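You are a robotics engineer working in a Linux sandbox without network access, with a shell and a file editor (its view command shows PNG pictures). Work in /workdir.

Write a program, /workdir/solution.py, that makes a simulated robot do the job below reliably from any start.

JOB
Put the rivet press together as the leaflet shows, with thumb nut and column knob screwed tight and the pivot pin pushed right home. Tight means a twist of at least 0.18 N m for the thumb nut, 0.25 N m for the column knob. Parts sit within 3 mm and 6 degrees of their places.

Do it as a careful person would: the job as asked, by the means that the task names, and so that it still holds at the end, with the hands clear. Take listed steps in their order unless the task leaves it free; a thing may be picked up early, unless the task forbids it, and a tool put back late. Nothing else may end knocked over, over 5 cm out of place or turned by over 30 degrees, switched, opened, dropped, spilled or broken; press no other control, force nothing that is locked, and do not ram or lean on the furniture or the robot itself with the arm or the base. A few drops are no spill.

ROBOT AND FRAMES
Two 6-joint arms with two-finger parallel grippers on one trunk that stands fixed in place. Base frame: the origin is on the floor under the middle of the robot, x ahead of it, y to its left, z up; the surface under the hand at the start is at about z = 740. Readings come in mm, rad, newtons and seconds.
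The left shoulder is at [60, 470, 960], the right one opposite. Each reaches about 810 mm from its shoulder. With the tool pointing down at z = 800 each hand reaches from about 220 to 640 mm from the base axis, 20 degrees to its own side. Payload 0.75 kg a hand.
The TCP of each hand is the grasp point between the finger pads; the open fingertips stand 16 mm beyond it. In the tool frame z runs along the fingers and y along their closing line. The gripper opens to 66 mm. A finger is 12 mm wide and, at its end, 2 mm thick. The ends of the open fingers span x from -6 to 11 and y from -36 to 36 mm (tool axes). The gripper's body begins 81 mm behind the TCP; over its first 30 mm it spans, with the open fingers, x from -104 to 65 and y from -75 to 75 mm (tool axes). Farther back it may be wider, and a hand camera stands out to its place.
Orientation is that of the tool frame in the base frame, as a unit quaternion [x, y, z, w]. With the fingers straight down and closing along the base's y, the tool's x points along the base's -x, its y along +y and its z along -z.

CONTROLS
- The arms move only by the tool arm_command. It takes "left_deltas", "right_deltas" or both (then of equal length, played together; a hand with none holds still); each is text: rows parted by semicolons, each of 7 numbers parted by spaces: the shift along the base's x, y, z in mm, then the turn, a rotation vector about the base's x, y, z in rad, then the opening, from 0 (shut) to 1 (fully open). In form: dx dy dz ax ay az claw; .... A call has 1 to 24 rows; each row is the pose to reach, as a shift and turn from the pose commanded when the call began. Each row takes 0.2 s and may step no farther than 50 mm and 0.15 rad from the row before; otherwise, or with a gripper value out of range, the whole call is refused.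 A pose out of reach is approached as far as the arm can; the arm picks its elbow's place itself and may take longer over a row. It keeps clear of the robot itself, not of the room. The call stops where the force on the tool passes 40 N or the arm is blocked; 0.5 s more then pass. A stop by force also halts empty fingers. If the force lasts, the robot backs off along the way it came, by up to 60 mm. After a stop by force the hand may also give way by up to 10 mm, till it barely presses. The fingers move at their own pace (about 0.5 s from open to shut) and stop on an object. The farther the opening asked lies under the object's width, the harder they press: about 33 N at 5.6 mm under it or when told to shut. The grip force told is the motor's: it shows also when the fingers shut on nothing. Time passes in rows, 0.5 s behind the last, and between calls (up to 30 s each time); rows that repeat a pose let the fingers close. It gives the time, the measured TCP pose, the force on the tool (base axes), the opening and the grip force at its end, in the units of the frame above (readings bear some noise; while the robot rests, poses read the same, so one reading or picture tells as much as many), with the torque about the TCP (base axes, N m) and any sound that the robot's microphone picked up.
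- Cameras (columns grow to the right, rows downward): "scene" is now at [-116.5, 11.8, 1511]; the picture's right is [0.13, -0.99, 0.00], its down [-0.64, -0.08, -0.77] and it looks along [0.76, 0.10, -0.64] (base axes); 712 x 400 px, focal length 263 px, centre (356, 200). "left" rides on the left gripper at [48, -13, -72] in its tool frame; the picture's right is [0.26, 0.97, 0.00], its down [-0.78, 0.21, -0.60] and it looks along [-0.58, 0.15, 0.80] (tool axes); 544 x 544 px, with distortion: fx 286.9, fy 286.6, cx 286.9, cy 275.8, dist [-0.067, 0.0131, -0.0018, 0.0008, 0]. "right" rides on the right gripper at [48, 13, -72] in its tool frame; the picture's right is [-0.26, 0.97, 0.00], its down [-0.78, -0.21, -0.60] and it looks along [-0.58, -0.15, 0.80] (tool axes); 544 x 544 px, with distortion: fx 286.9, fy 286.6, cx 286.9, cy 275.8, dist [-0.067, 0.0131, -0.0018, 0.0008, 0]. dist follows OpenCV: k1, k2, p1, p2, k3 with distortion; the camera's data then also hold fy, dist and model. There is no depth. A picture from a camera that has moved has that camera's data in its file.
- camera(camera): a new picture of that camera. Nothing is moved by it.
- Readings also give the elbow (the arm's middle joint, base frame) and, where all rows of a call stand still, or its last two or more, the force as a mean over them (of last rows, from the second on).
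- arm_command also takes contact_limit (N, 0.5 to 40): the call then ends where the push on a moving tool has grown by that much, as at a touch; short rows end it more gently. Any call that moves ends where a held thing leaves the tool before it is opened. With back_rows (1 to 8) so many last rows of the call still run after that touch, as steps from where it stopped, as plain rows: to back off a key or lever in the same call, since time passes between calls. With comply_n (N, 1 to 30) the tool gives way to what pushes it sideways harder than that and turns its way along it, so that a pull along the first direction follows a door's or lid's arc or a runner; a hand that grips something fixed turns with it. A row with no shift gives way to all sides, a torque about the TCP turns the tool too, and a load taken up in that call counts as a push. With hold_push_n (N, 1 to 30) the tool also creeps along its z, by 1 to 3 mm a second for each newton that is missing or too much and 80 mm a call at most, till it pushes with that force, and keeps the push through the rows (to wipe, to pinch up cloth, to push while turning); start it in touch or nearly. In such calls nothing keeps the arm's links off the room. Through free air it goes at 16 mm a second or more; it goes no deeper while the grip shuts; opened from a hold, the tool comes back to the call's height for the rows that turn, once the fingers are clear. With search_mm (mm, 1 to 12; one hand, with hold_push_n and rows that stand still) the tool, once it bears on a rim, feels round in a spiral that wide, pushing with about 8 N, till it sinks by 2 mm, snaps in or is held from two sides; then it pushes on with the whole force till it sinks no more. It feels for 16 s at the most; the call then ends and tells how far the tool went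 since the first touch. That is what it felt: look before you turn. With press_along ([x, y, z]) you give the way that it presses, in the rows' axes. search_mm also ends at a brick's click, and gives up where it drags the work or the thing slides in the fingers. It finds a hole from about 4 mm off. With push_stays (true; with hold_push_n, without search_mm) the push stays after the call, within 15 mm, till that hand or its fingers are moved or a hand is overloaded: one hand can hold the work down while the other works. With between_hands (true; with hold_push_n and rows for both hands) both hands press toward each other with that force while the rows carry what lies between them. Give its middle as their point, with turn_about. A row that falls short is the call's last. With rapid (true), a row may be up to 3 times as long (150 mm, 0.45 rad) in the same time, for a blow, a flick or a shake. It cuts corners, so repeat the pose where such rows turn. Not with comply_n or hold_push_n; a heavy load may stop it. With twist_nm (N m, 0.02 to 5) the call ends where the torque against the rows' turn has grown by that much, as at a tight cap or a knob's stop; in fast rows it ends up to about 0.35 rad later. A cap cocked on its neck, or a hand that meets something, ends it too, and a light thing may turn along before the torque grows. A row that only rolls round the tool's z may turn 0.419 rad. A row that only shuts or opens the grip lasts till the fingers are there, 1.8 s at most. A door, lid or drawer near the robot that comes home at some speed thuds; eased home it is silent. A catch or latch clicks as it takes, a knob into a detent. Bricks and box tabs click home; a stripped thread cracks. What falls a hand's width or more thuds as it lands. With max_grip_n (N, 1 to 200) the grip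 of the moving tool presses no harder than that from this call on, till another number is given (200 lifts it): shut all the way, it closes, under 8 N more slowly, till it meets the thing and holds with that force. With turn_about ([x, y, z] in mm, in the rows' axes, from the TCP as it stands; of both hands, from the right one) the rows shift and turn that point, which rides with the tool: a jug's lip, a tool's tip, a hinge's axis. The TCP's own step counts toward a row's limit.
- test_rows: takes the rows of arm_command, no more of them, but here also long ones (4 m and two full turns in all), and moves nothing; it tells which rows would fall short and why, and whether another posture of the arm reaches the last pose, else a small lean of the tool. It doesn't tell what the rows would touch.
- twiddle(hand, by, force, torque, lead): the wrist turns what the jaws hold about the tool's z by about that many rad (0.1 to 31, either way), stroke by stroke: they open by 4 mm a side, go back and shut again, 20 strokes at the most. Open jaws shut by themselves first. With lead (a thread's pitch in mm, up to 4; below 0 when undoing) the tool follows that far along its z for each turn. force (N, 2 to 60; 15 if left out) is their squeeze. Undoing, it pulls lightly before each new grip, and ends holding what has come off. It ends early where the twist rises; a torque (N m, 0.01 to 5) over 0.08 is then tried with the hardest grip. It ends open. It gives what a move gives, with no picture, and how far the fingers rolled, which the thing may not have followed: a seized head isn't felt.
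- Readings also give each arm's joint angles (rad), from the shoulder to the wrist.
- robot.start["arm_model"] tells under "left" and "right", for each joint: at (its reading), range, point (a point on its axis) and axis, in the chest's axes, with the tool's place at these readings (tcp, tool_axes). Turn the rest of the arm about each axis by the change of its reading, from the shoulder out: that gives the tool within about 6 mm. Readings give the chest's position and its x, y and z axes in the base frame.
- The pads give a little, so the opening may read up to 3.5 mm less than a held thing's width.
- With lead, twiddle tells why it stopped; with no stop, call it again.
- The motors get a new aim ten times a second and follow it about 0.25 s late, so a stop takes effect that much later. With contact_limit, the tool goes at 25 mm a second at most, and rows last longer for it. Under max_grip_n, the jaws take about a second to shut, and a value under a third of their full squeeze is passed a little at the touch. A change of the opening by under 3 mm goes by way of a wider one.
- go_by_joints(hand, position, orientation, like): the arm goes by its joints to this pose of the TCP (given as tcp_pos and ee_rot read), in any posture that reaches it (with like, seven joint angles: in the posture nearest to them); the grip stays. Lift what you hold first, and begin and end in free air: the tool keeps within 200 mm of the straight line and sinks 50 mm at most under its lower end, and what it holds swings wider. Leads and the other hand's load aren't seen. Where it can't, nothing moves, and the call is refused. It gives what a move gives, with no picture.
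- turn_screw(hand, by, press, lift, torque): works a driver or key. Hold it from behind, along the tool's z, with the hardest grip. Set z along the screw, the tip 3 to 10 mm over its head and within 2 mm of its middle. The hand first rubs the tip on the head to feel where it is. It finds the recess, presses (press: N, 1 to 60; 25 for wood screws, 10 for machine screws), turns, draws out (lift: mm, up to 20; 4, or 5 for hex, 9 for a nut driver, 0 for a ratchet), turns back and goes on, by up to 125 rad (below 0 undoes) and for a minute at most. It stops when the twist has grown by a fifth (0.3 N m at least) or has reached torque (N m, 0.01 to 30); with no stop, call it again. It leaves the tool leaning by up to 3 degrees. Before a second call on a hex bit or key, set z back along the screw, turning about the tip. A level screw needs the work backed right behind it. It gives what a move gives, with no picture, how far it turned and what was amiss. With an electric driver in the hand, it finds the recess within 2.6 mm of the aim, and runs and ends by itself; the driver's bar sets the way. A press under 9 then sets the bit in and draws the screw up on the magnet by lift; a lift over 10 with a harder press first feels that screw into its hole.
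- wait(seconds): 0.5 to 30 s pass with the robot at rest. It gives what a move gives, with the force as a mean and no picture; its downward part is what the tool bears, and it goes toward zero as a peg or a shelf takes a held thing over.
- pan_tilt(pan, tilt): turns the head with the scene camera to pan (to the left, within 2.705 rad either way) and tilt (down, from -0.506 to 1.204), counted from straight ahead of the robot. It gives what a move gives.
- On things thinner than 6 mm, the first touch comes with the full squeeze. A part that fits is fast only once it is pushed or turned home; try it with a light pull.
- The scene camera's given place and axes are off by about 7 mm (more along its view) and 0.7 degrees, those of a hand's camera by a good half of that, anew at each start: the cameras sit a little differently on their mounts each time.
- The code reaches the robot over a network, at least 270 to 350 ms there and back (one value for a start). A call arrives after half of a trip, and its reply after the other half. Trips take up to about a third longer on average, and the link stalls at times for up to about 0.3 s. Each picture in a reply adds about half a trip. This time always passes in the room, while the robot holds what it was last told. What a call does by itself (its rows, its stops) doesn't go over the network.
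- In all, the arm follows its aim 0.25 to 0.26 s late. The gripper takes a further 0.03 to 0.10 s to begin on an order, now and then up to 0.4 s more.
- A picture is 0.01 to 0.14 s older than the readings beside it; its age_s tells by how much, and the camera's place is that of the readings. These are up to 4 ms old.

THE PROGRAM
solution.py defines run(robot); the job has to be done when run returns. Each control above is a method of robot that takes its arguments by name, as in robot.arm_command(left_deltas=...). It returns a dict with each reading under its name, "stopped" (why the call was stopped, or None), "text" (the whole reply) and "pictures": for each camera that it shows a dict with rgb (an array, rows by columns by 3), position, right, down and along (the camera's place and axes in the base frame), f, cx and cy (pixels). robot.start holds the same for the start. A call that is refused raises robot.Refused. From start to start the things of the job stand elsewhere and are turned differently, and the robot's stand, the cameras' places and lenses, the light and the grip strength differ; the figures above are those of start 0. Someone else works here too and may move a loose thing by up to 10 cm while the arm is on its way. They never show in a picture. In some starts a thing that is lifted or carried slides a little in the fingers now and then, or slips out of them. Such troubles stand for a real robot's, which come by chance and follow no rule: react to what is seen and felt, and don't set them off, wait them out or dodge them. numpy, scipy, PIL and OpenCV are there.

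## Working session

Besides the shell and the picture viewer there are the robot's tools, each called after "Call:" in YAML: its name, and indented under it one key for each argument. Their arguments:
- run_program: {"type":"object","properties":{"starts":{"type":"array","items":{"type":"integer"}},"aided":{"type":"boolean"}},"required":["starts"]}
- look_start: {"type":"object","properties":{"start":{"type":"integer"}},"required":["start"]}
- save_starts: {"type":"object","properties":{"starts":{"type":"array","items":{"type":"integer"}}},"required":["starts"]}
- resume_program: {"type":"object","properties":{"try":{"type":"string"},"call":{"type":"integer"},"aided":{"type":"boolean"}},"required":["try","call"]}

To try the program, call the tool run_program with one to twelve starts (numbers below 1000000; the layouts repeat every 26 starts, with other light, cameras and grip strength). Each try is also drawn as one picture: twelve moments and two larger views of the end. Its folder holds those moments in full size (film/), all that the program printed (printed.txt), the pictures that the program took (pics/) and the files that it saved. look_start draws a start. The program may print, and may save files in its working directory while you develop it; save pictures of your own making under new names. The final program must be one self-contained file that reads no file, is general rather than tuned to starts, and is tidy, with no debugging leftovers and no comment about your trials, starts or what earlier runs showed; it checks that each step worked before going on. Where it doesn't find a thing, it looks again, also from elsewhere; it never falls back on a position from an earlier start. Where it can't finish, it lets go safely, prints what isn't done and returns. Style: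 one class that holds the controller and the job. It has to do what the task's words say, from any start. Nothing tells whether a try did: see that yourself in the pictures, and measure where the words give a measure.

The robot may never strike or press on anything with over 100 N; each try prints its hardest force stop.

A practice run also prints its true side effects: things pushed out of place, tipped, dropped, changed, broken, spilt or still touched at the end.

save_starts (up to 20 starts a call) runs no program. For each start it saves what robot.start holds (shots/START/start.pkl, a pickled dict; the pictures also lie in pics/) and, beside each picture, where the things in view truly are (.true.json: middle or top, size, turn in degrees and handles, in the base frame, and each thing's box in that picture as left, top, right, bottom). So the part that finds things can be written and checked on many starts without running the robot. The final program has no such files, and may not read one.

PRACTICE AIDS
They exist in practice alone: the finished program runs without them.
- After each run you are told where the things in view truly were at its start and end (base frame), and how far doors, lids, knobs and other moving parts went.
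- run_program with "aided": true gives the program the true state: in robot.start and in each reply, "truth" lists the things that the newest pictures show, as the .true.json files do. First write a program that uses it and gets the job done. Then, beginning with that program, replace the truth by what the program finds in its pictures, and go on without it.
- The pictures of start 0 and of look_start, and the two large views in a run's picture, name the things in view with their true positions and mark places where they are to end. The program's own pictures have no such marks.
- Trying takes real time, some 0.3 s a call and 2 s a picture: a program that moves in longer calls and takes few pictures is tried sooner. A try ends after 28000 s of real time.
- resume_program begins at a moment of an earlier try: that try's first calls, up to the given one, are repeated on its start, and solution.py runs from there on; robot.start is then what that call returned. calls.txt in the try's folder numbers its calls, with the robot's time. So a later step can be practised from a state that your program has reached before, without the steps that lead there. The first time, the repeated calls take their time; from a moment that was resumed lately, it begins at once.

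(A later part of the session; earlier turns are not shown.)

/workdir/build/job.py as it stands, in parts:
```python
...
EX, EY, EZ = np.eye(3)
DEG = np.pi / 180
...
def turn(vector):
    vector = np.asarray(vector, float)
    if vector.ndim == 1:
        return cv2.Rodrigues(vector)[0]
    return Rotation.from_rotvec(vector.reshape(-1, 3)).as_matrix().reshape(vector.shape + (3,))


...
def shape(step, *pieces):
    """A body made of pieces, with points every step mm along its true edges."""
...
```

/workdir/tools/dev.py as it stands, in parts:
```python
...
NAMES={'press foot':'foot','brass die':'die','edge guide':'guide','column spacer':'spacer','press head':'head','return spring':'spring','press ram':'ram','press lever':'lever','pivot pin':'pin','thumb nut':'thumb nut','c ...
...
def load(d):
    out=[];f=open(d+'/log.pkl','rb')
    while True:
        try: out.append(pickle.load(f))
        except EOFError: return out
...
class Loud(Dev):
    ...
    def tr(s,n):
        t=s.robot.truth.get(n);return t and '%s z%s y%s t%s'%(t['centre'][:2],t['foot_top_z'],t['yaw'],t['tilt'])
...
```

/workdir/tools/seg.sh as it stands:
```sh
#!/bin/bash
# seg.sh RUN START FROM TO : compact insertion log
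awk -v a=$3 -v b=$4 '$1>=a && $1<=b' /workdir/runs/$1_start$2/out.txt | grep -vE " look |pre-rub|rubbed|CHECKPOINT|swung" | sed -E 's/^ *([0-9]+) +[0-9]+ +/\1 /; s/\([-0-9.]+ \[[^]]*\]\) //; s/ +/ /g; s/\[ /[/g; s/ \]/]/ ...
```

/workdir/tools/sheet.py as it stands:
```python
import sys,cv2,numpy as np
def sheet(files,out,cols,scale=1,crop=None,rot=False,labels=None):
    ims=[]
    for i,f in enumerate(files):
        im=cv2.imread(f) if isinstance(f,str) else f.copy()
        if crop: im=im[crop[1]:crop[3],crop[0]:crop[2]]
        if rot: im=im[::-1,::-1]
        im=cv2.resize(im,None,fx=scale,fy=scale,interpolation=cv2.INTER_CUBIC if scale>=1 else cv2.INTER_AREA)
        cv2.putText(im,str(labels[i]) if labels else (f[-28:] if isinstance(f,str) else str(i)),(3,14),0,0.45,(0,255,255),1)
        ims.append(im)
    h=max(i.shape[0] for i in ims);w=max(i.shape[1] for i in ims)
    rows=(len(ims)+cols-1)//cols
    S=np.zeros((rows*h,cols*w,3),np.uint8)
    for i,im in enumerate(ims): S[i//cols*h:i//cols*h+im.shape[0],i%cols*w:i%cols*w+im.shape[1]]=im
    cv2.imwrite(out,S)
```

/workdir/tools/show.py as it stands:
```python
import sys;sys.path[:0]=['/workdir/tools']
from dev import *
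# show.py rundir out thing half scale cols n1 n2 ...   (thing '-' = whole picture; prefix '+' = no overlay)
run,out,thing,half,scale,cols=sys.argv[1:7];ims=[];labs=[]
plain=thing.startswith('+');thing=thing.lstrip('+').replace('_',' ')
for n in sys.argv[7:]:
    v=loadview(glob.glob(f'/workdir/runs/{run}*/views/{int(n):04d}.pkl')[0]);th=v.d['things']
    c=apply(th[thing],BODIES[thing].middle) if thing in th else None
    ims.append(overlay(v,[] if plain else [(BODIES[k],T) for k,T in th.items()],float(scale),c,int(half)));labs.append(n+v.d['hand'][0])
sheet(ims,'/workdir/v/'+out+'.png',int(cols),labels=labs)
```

```bash
cd /workdir; for s in 52 53 54 56 57 58 59 60 62; do n=$(grep -E "PLAN ram" runs/045_start$s/out.txt | head -1 | awk '{print $1}'); echo "== $s $(grep -E "PLAN ram" runs/045_start$s/out.txt | head -1 | cut -c12-100)"; bash tools/seg.sh 045 $s $n 3000 200 | awk '/enter True/{f=1} f{print} /feed/{if(f)exit}' | sed -E 's/true \([^)]*\) //; s/ gap.*//' | grep -v "enter" | head -7 ; done; bash tools/seg.sh 045 57 128 172 120 | head -14
```

```text
== 52 PLAN ram 5.7 ['r w24 ->(281,129) up0 tilt50']
911 h -0.5 miss [-0.7 -1.6 -0.] turn [-1. 0.9 0.4] F [-0.7 -1.8 4.7]
911 feed True
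== 53 PLAN ram 6.4 ['r w24 ->(276,125) up0 tilt60']
620 h 63.1 miss [-0.2 1.4 0.] turn [-0.4 0.5 0.2] F [0.8 3.2 0.]
624 h 57.9 miss [0.8 2. 0.] turn [0.2 -0.2 0.3] F [-0.2 0.8 -0.1]
631 h 41.0 miss [-0. 0.3 0.] turn [-0.2 0.4 1.2] F [-0.6 -0.9 3.5]
641 h -0.6 miss [-2. -1.5 -0.] turn [-0.7 1.6 0.7] F [0.1 -1.8 2.6]
641 feed True
== 54 PLAN ram 2.6 ['r w24 ->(272,-126) up0 tilt0']
505 h 50.6 miss [1.4 -0.7 0.] turn [-1.3 -0.1 0.2] F [-0.4 0.6 18.8]
509 h 50.8 miss [1.6 -0.1 0.] turn [0.7 -1.2 0.8] F [-0.2 1.5 8.]
513 h 50.9 miss [3.6 0.7 0.] turn [0.6 -1.6 0.7] F [-3. -5.2 11.1]
517 h 50.8 miss [3.2 1. 0.] turn [0.6 -1.2 0.6] F [-2.6 -4.7 10.9]
518 feed False
== 56 PLAN ram 2.6 ['l w24 ->(273,129) up0 tilt10']
616 h 2.9 miss [0.5 0.6 -0.] turn [0.2 -0.6 0.5] F [0.8 -0.5 8.1]
620 h 0.3 miss [0.2 0.2 0.] turn [-0.2 -0.3 0.1] F [-1.9 0.5 9.3]
620 feed True
== 57 PLAN ram 5.3 ['l w24 ->(277,127) up0 tilt50']
817 h 0.6 miss [-1.6 -0.1 0.] turn [0.3 2.1 0.2] F [0.3 -1.2 2.8]
817 feed True
== 58 PLAN ram 5.6 ['r w24 ->(277,126) up1 tilt51']
776 h -0.3 miss [-1. -0.7 -0.] turn [0.1 0.4 0.6] F [-1. -1.3 3.8]
776 feed True
== 59 PLAN ram 2.6 ['r w24 ->(275,-128) up0 tilt10']
693 h 0.1 miss [-0.2 -1.4 -0.] turn [-1. -0. 0.3] F [0.3 1.3 7.7]
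693 feed True
== 60 PLAN ram 2.6 ['r w24 ->(276,-126) up0 tilt0']
767 h 0.4 miss [0.6 0.2 0.] turn [-0.2 0. 0.2] F [-1.3 0.6 12.5]
767 feed True
== 62 PLAN ram 6.5 ['r w14 ->(277,127) up0 tilt50']
494 h 25.4 miss [0.2 0.9 -0.] turn [0.7 0.4 -0.3] F [-2.3 0.4 9.5]
498 h 25.7 miss [0. 0.2 -0.] turn [0.3 0.2 0.2] F [-0.9 -5.4 3.3]
502 h 25.9 miss [-0.4 -0.3 -0.] turn [0.4 0.4 -0.4] F [-0.9 -5.3 4.7]
506 h 25.9 miss [-0.4 -0.6 -0.] turn [0.2 0.3 0.3] F [-1.7 -6. 4.8]
507 feed False
130 FOUND 
130 NOT SEATED die [410.7 198.2 -28.9 | 0.8 -1.6 114.6] [684.0, 323.0] z[740.0, 768.0] y-135.0 t0
130 PLAN die 4.1 ['l w22 ->(276,128) up0 tilt20']
130 PICK die l w22 ->(276,128) up0 tilt20 [684.0, 323.0] z[740.0, 768.0] y-135.0 t0
138 gap 20.6 inhand [-0.6 4.1 6.1 | 1.2 0.4 0.1] F [-1. 0.5 -3.3]
142 watch from [-20.9 -221.1 127.6]
142 q [-0.9 0.3 2.1 -0.5 0.6 1.2]
144 true (790.0, 2) h 23.7 miss [-1.1 2.2 0.] turn [0.5 0.5 -0.1] F [-0.5 0.5 1.5] gap 20.6
149 true (783.0, 2) h 17.0 miss [-0.2 0.2 0.] turn [0.4 0.2 0.5] F [-1.7 1.5 0.5] gap 20.6
152 true (779.0, 2) h 12.6 miss [0.2 0.7 -0.] turn [2.6 0.6 1.2] F [-1.1 1.1 1.7] gap 20.6
155 true (775.0, 2) h 8.9 miss [-0.9 0.2 0.] turn [2.2 1.5 1.4] F [-0.3 0.7 1.2] gap 20.6
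155 enter True
158 true (773.0, 1) h 6.2 miss [-0.2 0.1 0.] turn [0.4 0.2 -0.4] F [-3.7 10.5 22.1] gap 20.6
162 true (773.0, 1) h 6.4 miss [-0.3 0.2 0.] turn [0.4 -0. -0.3] F [-3.7 11.2 27.5] gap 20.6
```

```bash
cd /workdir && n=$(grep -m1 "has left its seat" runs/045_start57/out.txt | awk '{print $1}'); awk -v a=$((n-8)) -v b=$((n+120)) '$1>=a && $1<=b' runs/045_start57/out.txt | grep -vE "CHECKP|cpu|take over" | awk -v n=$n '$1<=n || !/ look /' | cut -c1-210 | head -40
```

```text
 898  1798 look r [-0.2 -0.2 -0.2 | 0.0 -0.1 -0.1] head:0.75/0.8 foot:0.62/1.8 !dieboa:0.53/2.4 pin:0.67/0.5 guide:0.64/1.7 knob:0.73/0.7 spacer:0.82/0.6 ram:0.85/0.4 die:0.83/0.9 thumbn:0.75/0.4 !spring:0.40/0
 899  1798 look l [-0.1 0.0 0.2 | -0.0 -0.0 -0.1] foot:0.71/0.7 lever:0.79/1.3 head:0.69/1.1 ram:0.66/0.4 guide:0.73/1.7 pin:0.72/2.0 spring:0.98/0.3 die:0.90/0.8
 899  1798     (41.2 [-1.5  0.7  2.1]) true (892.0, 93) h 41.5 miss [-1.6  0.7  1.4] turn [-3.1 -8.3  4.5] F [-0.8 -1.7  0.5] gap 16.3
 900  1801     pre-rub h 37.0 miss [-0.2  0.1  1.8] turn [ -4.5 -13.8   6.4] F [-2.8 -6.3  3. ] gap 16.3
 901  1807     rubbed h 35.2 miss [ 2.5 -1.1 -2.4] turn [ -5.  -14.9   6.6] F [-1.4 -5.4  0.5] gap 16.3
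 902  1807 look r [0.1 -0.4 -0.6 | -0.0 0.2 0.3] head:0.77/3.9 foot:0.62/2.6 dieboa:0.55/3.3 guide:0.72/2.0 knob:0.72/1.7 pin:0.59/2.8 spacer:0.80/0.9 ram:0.48/2.6 die:0.84/0.9 thumbn:0.72/1.6
 903  1807 look l [-0.0 0.0 0.2 | 0.0 0.0 -0.1] foot:0.72/1.5 !lever:0.10/1.5 head:0.41/2.8 !ram:0.14/0.4 guide:0.68/2.1 pin:0.81/2.4 !spring:0.14/1.8 die:0.90/0.9
 903  1807 SETBACK the lever has left its seat @ ['advance', 'install', 'mount', 'insert', 'enter', 'review', 'check_press']
 904  1812 UNLOAD pin 38.8
 915  1830 PUT pin [-0.6 -5.6 -29.2 | 2.9 -2.8 -2.7] [291.0, -123.0] z[734.0, 761.0] y-71.0 t82
 916  1834 SURVEY ['lever']
 952  1909 FOUND lever:327
 952  1909 NOT SEATED lever [-76.8 319.1 -113.1 | 11.2 50.9 -70.8] [247.0, 145.0] z[889.0, 964.0] y-116.0 t0
 952  1909 SETBACK no grip brings it to its place @ ['advance', 'install', 'plan']
 952  1909 NOT SEATED lever [-76.8 319.1 -113.1 | 11.2 50.9 -70.8] [247.0, 145.0] z[889.0, 964.0] y-116.0 t0
 952  1909 SETBACK no grip brings it to its place @ ['advance', 'install', 'plan']
 952  1909 NOT SEATED lever [-76.8 319.1 -113.1 | 11.2 50.9 -70.8] [247.0, 145.0] z[889.0, 964.0] y-116.0 t0
 952  1909 SETBACK no grip brings it to its place @ ['advance', 'install', 'plan']
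 952  1909 NOT SEATED lever [-76.8 319.1 -113.1 | 11.2 50.9 -70.8] [247.0, 145.0] z[889.0, 964.0] y-116.0 t0
 952  1909 SETBACK no grip brings it to its place @ ['advance', 'install', 'plan']
 952  1909 NOT SEATED lever [-76.8 319.1 -113.1 | 11.2 50.9 -70.8] [247.0, 145.0] z[889.0, 964.0] y-116.0 t0
 952  1909 SETBACK no grip brings it to its place @ ['advance', 'install', 'plan']
 952  1909 NOT SEATED lever [-76.8 319.1 -113.1 | 11.2 50.9 -70.8] [247.0, 145.0] z[889.0, 964.0] y-116.0 t0
 952  1909 SETBACK no grip brings it to its place @ ['advance', 'install', 'plan']
 952  1909 NOT SEATED lever [-76.8 319.1 -113.1 | 11.2 50.9 -70.8] [247.0, 145.0] z[889.0, 964.0] y-116.0 t0
 952  1909 SETBACK no grip brings it to its place @ ['advance', 'install', 'plan']
 952  1909 NOT SEATED lever [-76.8 319.1 -113.1 | 11.2 50.9 -70.8] [247.0, 145.0] z[889.0, 964.0] y-116.0 t0
 952  1909 SETBACK no grip brings it to its place @ ['advance', 'install', 'plan']
 952  1909 NOT SEATED lever [-76.8 319.1 -113.1 | 11.2 50.9 -70.8] [247.0, 145.0] z[889.0, 964.0] y-116.0 t0
 952  1909 SETBACK no grip brings it to its place @ ['advance', 'install', 'plan']
 952  1909 NOT SEATED lever [-76.8 319.1 -113.1 | 11.2 50.9 -70.8] [247.0, 145.0] z[889.0, 964.0] y-116.0 t0
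 952  1909 SETBACK no grip brings it to its place @ ['advance', 'install', 'plan']
 952  1909 NOT SEATED lever [-76.8 319.1 -113.1 | 11.2 50.9 -70.8] [247.0, 145.0] z[889.0, 964.0] y-116.0 t0
 952  1909 SETBACK no grip brings it to its place @ ['advance', 'install', 'plan']
 952  1909 NOT SEATED lever [-76.8 319.1 -113.1 | 11.2 50.9 -70.8] [247.0, 145.0] z[889.0, 964.0] y-116.0 t0
 952  1909 SETBACK no grip brings it to its place @ ['advance', 'install', 'plan']
 952  1909 NOT SEATED lever [-76.8 319.1 -113.1 | 11.2 50.9 -70.8] [247.0, 145.0] z[889.0, 964.0] y-116.0 t0
 952  1909 SETBACK no grip brings it to its place @ ['advance', 'install', 'plan']
 952  1909 NOT SEATED lever [-76.8 319.1 -113.1 | 11.2 50.9 -70.8] [247.0, 145.0] z[889.0, 964.0] y-116.0 t0
 952  1909 SETBACK no grip brings it to its place @ ['advance', 'install', 'plan']
```

```bash
cd /workdir && sed -n 92,201p src/b_see.py
```

```text
    return np.rint(np.arctan2(normal[:, 1], normal[:, 0]) / np.pi * 12).astype(int) % 12


def hidden_by(body, T, eye, points, slack=1.5):
    """Which points the body at T hides from the eye."""
    rays = points - eye
    length = np.linalg.norm(rays, axis=1)
    to_body = apply(T, body.middle) - eye
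    along = rays @ to_body / length
    near = (to_body @ to_body - along ** 2 < body.radius ** 2) & (along - body.radius < length)
    hidden = np.zeros(len(points), bool)
    if near.any():
        depth = first_hit(body, apply(inverse(T), eye), rays[near] @ T[:3, :3])[0]
        hidden[near] = depth < 1 - slack / length[near]
    return hidden


def in_the_open(eye, points, others, screens):
    """Which points no (body, pose) of others and no (solid, pose) of screens hides from the eye."""
    free = np.ones(len(points), bool)
    for body, T in others:
        if free.any():
            free[free] = ~hidden_by(body, T, eye, points[free])
    for screen, T in screens:
        if free.any():
            back = inverse(T)
            free[free] = ~behind_solid(screen, apply(back, eye), apply(back, points[free]), 1.5)
    return free


def visible_edges(view, body, T, others=()):
    """The body's edge points (in its own frame) that the view shows, given other (body, pose) pairs."""
    eye = view.T[:3, 3]
    points, tangents, out, owner, rim = outline(body, apply(inverse(T), eye))
    world = apply(T, points)
    keep = in_sight(view, *project(view, world))
    keep[keep] = in_the_open(eye, world[keep], others, view.screens)
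    return Record(points=points[keep], tangents=tangents[keep], out=out[keep], owner=owner[keep], rim=rim[keep],
                  weight=np.where(rim[keep], 1.0, 0.6), share=keep.mean() if len(keep) else 0.0)


def edge_scores(view, edges, poses, blur):
    """How well edge points match the picture if their body stands at each of several like poses."""
    pick = np.linspace(0, len(edges.points) - 1, min(len(edges.points), 120)).astype(int)
    T = poses[0]
    bins = direction_bins(trace(view, apply(T, edges.points[pick]), edges.tangents[pick] @ T[:3, :3].T)[2])
    pixels = np.rint(project(view, apply(poses, edges.points[pick]))[0]).astype(int)
    height, width = view.clear.shape
    values = edge_maps(view, blur)[bins, pixels[..., 1].clip(0, height - 1), pixels[..., 0].clip(0, width - 1)]
    return values @ edges.weight[pick] / 255


def pixel_doubt(view, edges, T, cov):
    """How many pixels the edges may lie off, if the body's pose has this covariance."""
    points = apply(T, edges.points)
    slope = trace(view, points, edges.tangents @ T[:3, :3].T)[3]
    J = np.c_[slope, cross(points - T[:3, 3], slope)]
    return float(np.sqrt(((J @ cov) * J).sum(1).mean()))


def hunt(sights, T, cov, doubt):
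    """The nudge of T, drawn from cov, that lays the edges of (view, edges) pairs best on the pictures."""
    random = np.random.default_rng(0)
    root = np.linalg.cholesky(cov + 1e-12 * np.eye(6))
    best, scale = np.zeros((1, 6)), 1.3
    while doubt * scale > 1:
        draws = np.vstack([best, best[random.integers(len(best), size=1500)] + scale * random.normal(size=(1500, 6))])
        blur = min((1, 2, 4, 8), key=lambda b: abs(b - doubt * scale / 4))
        poses = nudged(T, draws @ root.T)
        score = sum(edge_scores(view, edges, poses, blur) for view, edges in sights)
        score /= sum(min(len(edges.points), 120) for _, edges in sights)
        best = draws[np.argsort(0.002 * (draws ** 2).sum(1) - score)[:25]]
        scale *= 0.4
    return root @ best[0]


def fit_pose(views, body, start, cov, others=()):
    """The pose of a body, near start by cov, that fits the edges in the views; None if they hardly show it."""
    def sights_at(T):
        sights = [(view, visible_edges(view, body, T, others)) for view in views]
        return [(view, edges) for view, edges in sights if len(edges.points) > 10]

    T, sights = start, sights_at(start)
    if not sights:
        return None
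    doubt = max(pixel_doubt(view, edges, T, cov) for view, edges in sights)
    if doubt > 1.2:
        T = nudged(T, hunt(sights, T, cov, doubt))
    prior = np.linalg.inv(cov)
    for spread in (3, 2, 2, 1.4, 1.4, 1, 1)[0 if doubt > 8 else 1:]:
        A, b = prior.copy(), prior @ difference(start, T)
        found = expected = 0.0
        sights = sights_at(T)
        for view, edges in sights:
            points = apply(T, edges.points)
            pixels, depth, normal, slope = trace(view, points, edges.tangents @ T[:3, :3].T)
            offset, trust = edge_offsets(view, pixels, normal, spread)
            J = np.c_[slope, cross(points - T[:3, 3], slope)]
            blur = (0.6 * spread) ** 2 + (0.25 * view.f[0] / depth) ** 2
            weight = trust * edges.weight / blur * min(0.7, 50 / len(points))
            A += J.T @ (J * weight[:, None])
            b += J.T @ (weight * offset)
            found += trust @ edges.weight
            expected += edges.weight.sum()
        if not sights:
            return None
        T = nudged(T, np.linalg.solve(A, b))
    step = difference(T, start)
    return Record(T=T, step=step, cov=np.linalg.inv(A), match=found / expected, amount=expected, doubt=doubt,
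                  surprise=float(np.sqrt(step @ prior @ step)), share=max(edges.share for _, edges in sights))
```

```bash
cd /workdir && bash tools/seg.sh 045 57 866 903 150 | tail -12;  awk '$1>=880 && $1<=901' runs/045_start57/out.txt | grep -E "rub" | cut -c1-140; python3 tools/show.py 045_start57 p57 pin 150 1.7 3 $(ls runs/045_start57/views | sed 's/.pkl//' | awk '$1>=891 && $1<=903' | tail -6)
```

```text
873 feed True
878 SEATED lever [0.3 -0.1 -0.1 | 0.4 -0.5 -0.4] [246.0, 142.0] z[889.0, 964.0] y-115.0 t1
878 NOT SEATED pin [165.3 -382.6 -139.8 | 35.6 171.2 1.3] [482.0, -275.0] z[756.0, 774.0] y21.0 t90
878 PLAN pin 5.7 ['r w17 ->(320,132) up90 tilt56']
878 PICK pin r w17 ->(320,132) up90 tilt56 [482.0, -275.0] z[756.0, 774.0] y21.0 t90
887 gap 16.3 inhand [-1.3 2.6 0.6 | 5.1 0.8 -0.2] F [4.1 0.7 -3.7]
889 take over right
892 watch from [-182.4 130.7 132.3]
892 q [1.3 0.4 1.9 -1.8 0.5 1.6]
894 true (888.0, 94) h 46.2 miss [5.4 -2.5 -1.8] turn [0.9 -0.2 -2.1] F [-0.8 -2.7 -0.3] gap 16.3
899 true (892.0, 93) h 41.5 miss [-1.6 0.7 1.4] turn [-3.1 -8.3 4.5] F [-0.8 -1.7 0.5] gap 16.3
903 SETBACK the lever has left its seat @ ['advance', 'install', 'mount', 'insert', 'enter', 'review', 'check_press']
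 900  1801     pre-rub h 37.0 miss [-0.2  0.1  1.8] turn [ -4.5 -13.8   6.4] F [-2.8 -6.3  3. ] gap 16.3
 901  1807     rubbed h 35.2 miss [ 2.5 -1.1 -2.4] turn [ -5.  -14.9   6.6] F [-1.4 -5.4  0.5] gap 16.3
```

View /workdir/v/p57.png

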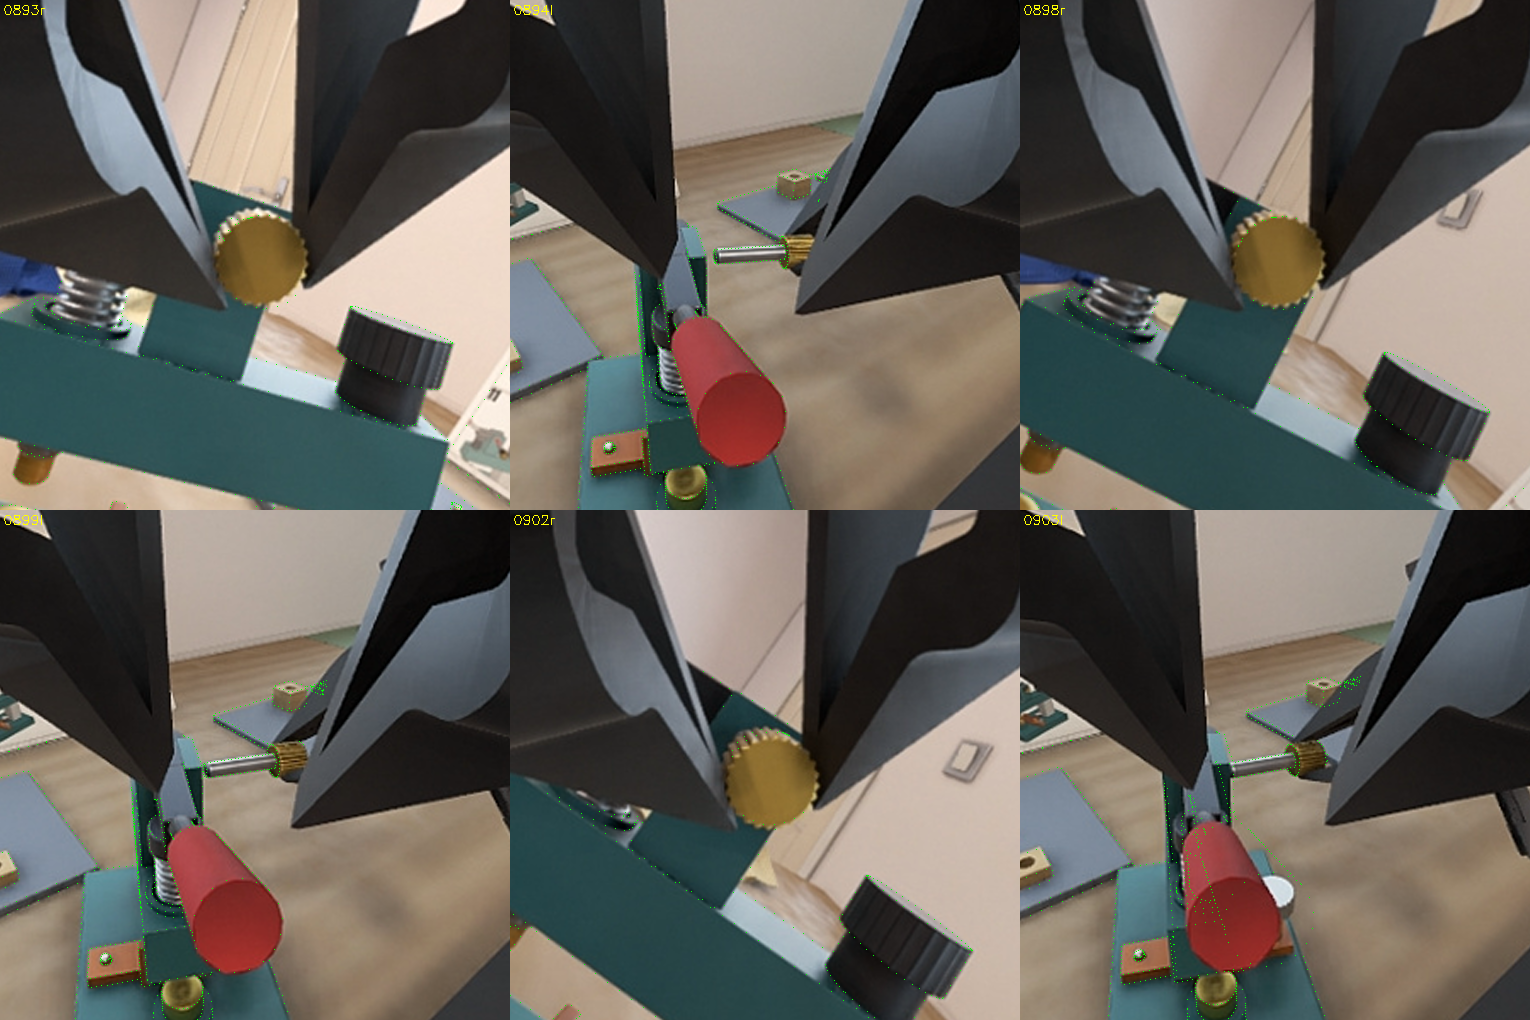

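```bash
cd /workdir && cat > /tmp/q11.py <<'E'
import sys;sys.path[:0]=["/workdir/tools"]
from dev import *
for s in (52,53,54,56,58,59,60,61):
    L=load('runs/045_start%d'%s);tr={};hist=[]
    marks={}
    for l in open('runs/045_start%d/out.txt'%s):
        w=l.split()
        if w[2:3]==['SEATED']: marks[int(w[0])]=w[3]
    for i,(n,k,r) in enumerate(L):
        for t in r.get('truth',[]):
            if t['name'] in NAMES: tr[NAMES[t['name']]]=t
        if marks.get(i) in('head','knob','ram','lever','pin'): hist.append('%s %d'%(marks[i],tr['head']['yaw']-tr['foot']['yaw']))
    f=tr['foot'];R=turn(EZ*f['yaw']*DEG)
    print(s,hist,' '.join('%s %s'%(k[:5],(R.T@(np.array(tr[k]['centre'])-f['centre']))[:2]) for k in('head','ram','lever','pin','spring','guide')))
print(L[-1][2]['truth'][:2])
E
python3 /tmp/q11.py; python3 -c "
import cv2;im=cv2.imread('/workdir/runs/045_start54/film.png');print(im.shape);h=im.shape[0];cv2.imwrite('/workdir/v/end.png',im[int(h*0.55):])"
```

```text
52 ['head 0', 'knob -1', 'ram -1', 'lever -1', 'pin -2'] head [-1.4  1.7] ram [ -3.1 -48.9] lever [ -4.4 -83.1] pin [  3.1 -13.6] sprin [ -2.8 -49.9] guide [-0.4 -7.3]
53 ['head 0', 'knob 0', 'ram -1', 'lever -1', 'pin -1'] head [-0.7  1.9] ram [ -2.6 -49.6] lever [ -3.1 -83.2] pin [  4.3 -13.4] sprin [ -2.6 -49.6] guide [-0.2 -7.6]
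54 ['head 0', 'knob 0', 'ram -1', 'lever -1', 'pin -2'] head [-1.4  2.5] ram [ -3.6 -48.9] lever [ -4.1 -83.1] pin [  2.5 -13.2] sprin [ -3.6 -48.9] guide [-0.  -7.3]
56 ['head 0', 'knob 0', 'ram -1', 'lever -1', 'pin -1'] head [-1.7  1.5] ram [ -3.2 -51.3] lever [ -3.4 -84. ] pin [  2.7 -14.1] sprin [ -4.1 -51.7] guide [-0.6 -8.9]
58 ['head 0', 'knob -1', 'ram -2', 'lever -2', 'pin -2'] head [-1.4  1.7] ram [ -2.5 -50.6] lever [ -3.7 -83.6] pin [  3.9 -13.5] sprin [ -2.3 -51.6] guide [-0.3 -8.2]
59 ['head 0', 'knob 0', 'ram -1', 'lever -1', 'pin -2'] head [-0.8  1.2] ram [ -2.9 -51.4] lever [ -3.1 -84. ] pin [  3.4 -13.9] sprin [ -2.7 -50.4] guide [ 0.2 -9.2]
60 ['head 0', 'knob -1', 'ram -1', 'lever -1', 'pin -1'] head [-1.7  2.3] ram [ -2.9 -49.1] lever [ -2.6 -83.4] pin [  3.1 -13.6] sprin [ -4.  -49.9] guide [-1.  -6.9]
61 ['head 0', 'knob -1', 'ram 0', 'lever -1', 'pin -2'] head [-2.2  2.3] ram [ -3.2 -50. ] lever [ -5. -84.] pin [  3.2 -14. ] sprin [ -4.1 -50.4] guide [-0.7 -8. ]
[{'name': 'press foot', 'centre': [308.0, 131.0, 805.0], 'size': [120.0, 180.0, 130.0], 'yaw': -115.0, 'tilt': 0, 'foot_top_z': [740.0, 870.0]}, {'name': 'brass die', 'centre': [263.0, 153.0, 780.0], 'size': [22.0, 22.0, 28.0], 'yaw': -164.0, 'tilt': 0, 'foot_top_z': [766.0, 794.0]}]
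(1000, 1280, 3)
```

View /workdir/v/end.png

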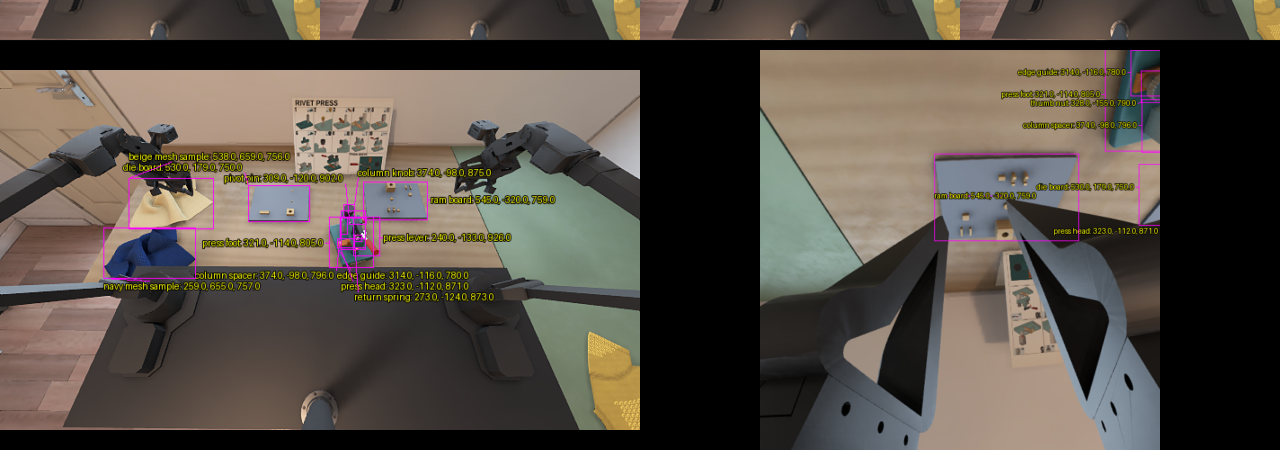

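```bash
cd /workdir; n=$(grep -m1 "UNLOAD ram" runs/045_start62/out.txt | awk '{print $1}'); awk -v a=$n '$1>=a' runs/045_start62/out.txt | grep -E "UNLOAD|PUT|SETBACK|FOUND|PLAN|PICK|inhand|SEEK" | sed -E 's/^ *([0-9]+) +[0-9]+ +/\1 /; s/@.*//' | cut -c1-150 | head -24; for s in 53 61; do echo == $s;  grep -E "(PLAN|PICK|PUT) lever|lever has|inhand" runs/045_start$s/out.txt | awk '/lever/{f=1} f' | sed -E 's/^ *([0-9]+) +[0-9]+ +/\1 /; s/@.*//' | cut -c1-150 | head -12; done; grep -A8 "^ROUNDS\|^SURVEY" src/e_find.py | head -20
```

```text
667 UNLOAD ram 59.9
679 PUT ram [-1.4 -0.3 0.5 | -0.0 -0.3 0.0] [264.0, -300.0] z[740.0, 830.0] y77.0 t0
680 PLAN ram 6.4 ['r w14 ->(279,130) up0 tilt50']
680 PICK ram r w14 ->(279,130) up0 tilt50 [264.0, -300.0] z[740.0, 830.0] y77.0 t0
688 gap 13.0 inhand [0.6 -4.8 1.1 | -4.6 -0.7 0.0] F [-1.1 -0.1 -3.9]
925 SETBACK it does not go in 
927 UNLOAD ram 69.7
938 PUT ram [0.8 2.1 -0.2 | -0.5 0.0 0.3] [293.0, -48.0] z[732.0, 768.0] y179.0 t85
939 PLAN ram 7.4 ['r w14 ->(279,128) up0 tilt50']
939 PICK ram r w14 ->(279,128) up0 tilt50 [293.0, -48.0] z[732.0, 768.0] y179.0 t85
945 SETBACK the fingers missed the ram 
948 PLAN ram 7.3 ['r w14 ->(279,128) up0 tilt50']
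948 PICK ram r w14 ->(279,128) up0 tilt50 [293.0, -47.0] z[731.0, 768.0] y180.0 t86
954 SETBACK the fingers missed the ram 
957 PLAN ram 7.4 ['r w14 ->(279,128) up0 tilt50']
957 PICK ram r w14 ->(279,128) up0 tilt50 [292.0, -45.0] z[731.0, 768.0] y179.0 t86
965 gap 13.0 inhand [0.1 -0.3 1.4 | -0.4 -0.1 0.0] F [ 0.4  1.6 -4.1]
1194 SETBACK it does not go in 
1196 UNLOAD ram 78.9
1207 PUT ram [-0.9 2.7 -0.6 | -0.5 0.3 0.8] [291.0, -47.0] z[733.0, 767.0] y150.0 t85
1208 PLAN ram 8.0 ['r w14 ->(295,-50) up0 tilt70', 'l w24 ->(278,128) up0 tilt10']
1208 PICK ram r w14 ->(295,-50) up0 tilt70 [291.0, -47.0] z[733.0, 767.0] y150.0 t85
1218 gap 12.8 inhand [-0.1 1.6 0.6 | 1.9 -0.1 -0.0] F [-0.3  0.  -3.9]
1230 SETBACK the ram is not where it should be 
== 53
646 PLAN lever 7.4 ['r w14 ->(295,-76) up0 tilt10', 'l w14 ->(246,141) up0 tilt0']
646 PICK lever r w14 ->(295,-76) up0 tilt10 [543.0, -245.0] z[749.0, 822.0] y-90.0 t0
657 gap 13.5 inhand [0.3 -2.5 0.4 | -0.5 -1.0 -0.1] F [ 0.1 -0.7 -5.1]
667 PUT lever [0.5 2.8 1.1 | 1.0 0.2 -1.4] [292.0, -78.0] z[713.0, 817.0] y-1.0 t11
667 PLAN lever 4.1 ['l w14 ->(246,141) up0 tilt10']
667 PICK lever l w14 ->(246,141) up0 tilt10 [292.0, -78.0] z[713.0, 817.0] y-1.0 t11
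675 SETBACK the lever has slipped out 
714 PLAN lever 5.9 ['l w14 ->(246,141) up1 tilt9']
714 PICK lever l w14 ->(246,141) up1 tilt9 [292.0, -73.0] z[713.0, 817.0] y-1.0 t11
722 gap 13.6 inhand [0.1 2.0 -1.8 | 0.9 -0.2 0.0] F [ 0.3 -0.6 -5.6]
756 gap 16.4 inhand [-0.7 1.1 0.3 | 0.9 0.6 -0.0] F [ 4.   0.4 -3.6]
== 61
981 PLAN lever 7.7 ['r w14 ->(320,-76) up0 tilt0', 'l w14 ->(229,166) up1 tilt10']
981 PICK lever r w14 ->(320,-76) up0 tilt0 [543.0, -345.0] z[749.0, 822.0] y-90.0 t0
991 gap 13.6 inhand [-0.2 -0.4 1.0 | -0.4 0.2 -0.4] F [ 1.4  0.2 -5.8]
1002 PUT lever [-0.1 0.1 -0.1 | 1.0 -0.5 -0.5] [328.0, -75.0] z[713.0, 817.0] y31.0 t11
1002 PLAN lever 4.3 ['l w14 ->(229,166) up1 tilt9']
1002 PICK lever l w14 ->(229,166) up1 tilt9 [328.0, -75.0] z[713.0, 817.0] y31.0 t11
1011 gap 13.4 inhand [-1.1 0.5 -0.1 | 0.4 1.3 0.7] F [ 0.6 -0.2 -5.3]
1050 PLAN lever 5.9 ['l w14 ->(229,165) up1 tilt19']
1050 PICK lever l w14 ->(229,165) up1 tilt19 [318.0, -71.0] z[713.0, 817.0] y26.0 t11
1059 gap 13.6 inhand [-2.0 1.3 -2.2 | 0.4 -0.0 0.6] F [ 0.   0.  -4.7]
1157 gap 16.9 inhand [-0.8 0.3 -0.0 | -1.1 0.8 0.0] F [ 4.1  1.4 -3.1]
SURVEY = [(400, 400, 990, 25, -5), (400, 410, 960, -30, 15), (420, 480, 1010, -90, 0), (550, 460, 960, -90, 15),
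          (450, 260, 1010, -90, 30), (400, 130, 960, -20, -20), (400, 110, 960, 0, 15), (550, 210, 1010, 90, 30)]
SWEEPS = [(0, 0, 0, 0, 0), (-25, -45, 30, -12, -8), (20, 30, 10, 12, 5)]  # each sweep shifts them in its own way
# Rounds of a search: the merit that is enough, how many places and turns are tried, and whether tipped poses are.
ROUNDS = [(0.8, 1, 2, False), (0.73, 3, 2, False), (0.66, 2, 8, False), (0.66, 7, 1, False), (0.58, 3, 2, True)]


def paint_numbers(body):
    return np.array([list(PAINTS).index(piece.paint or "table") for piece in body.pieces])


def tints(view):
    """Lightness, redness, blueness and amount of detail of a picture at half its size, as logarithms."""
```

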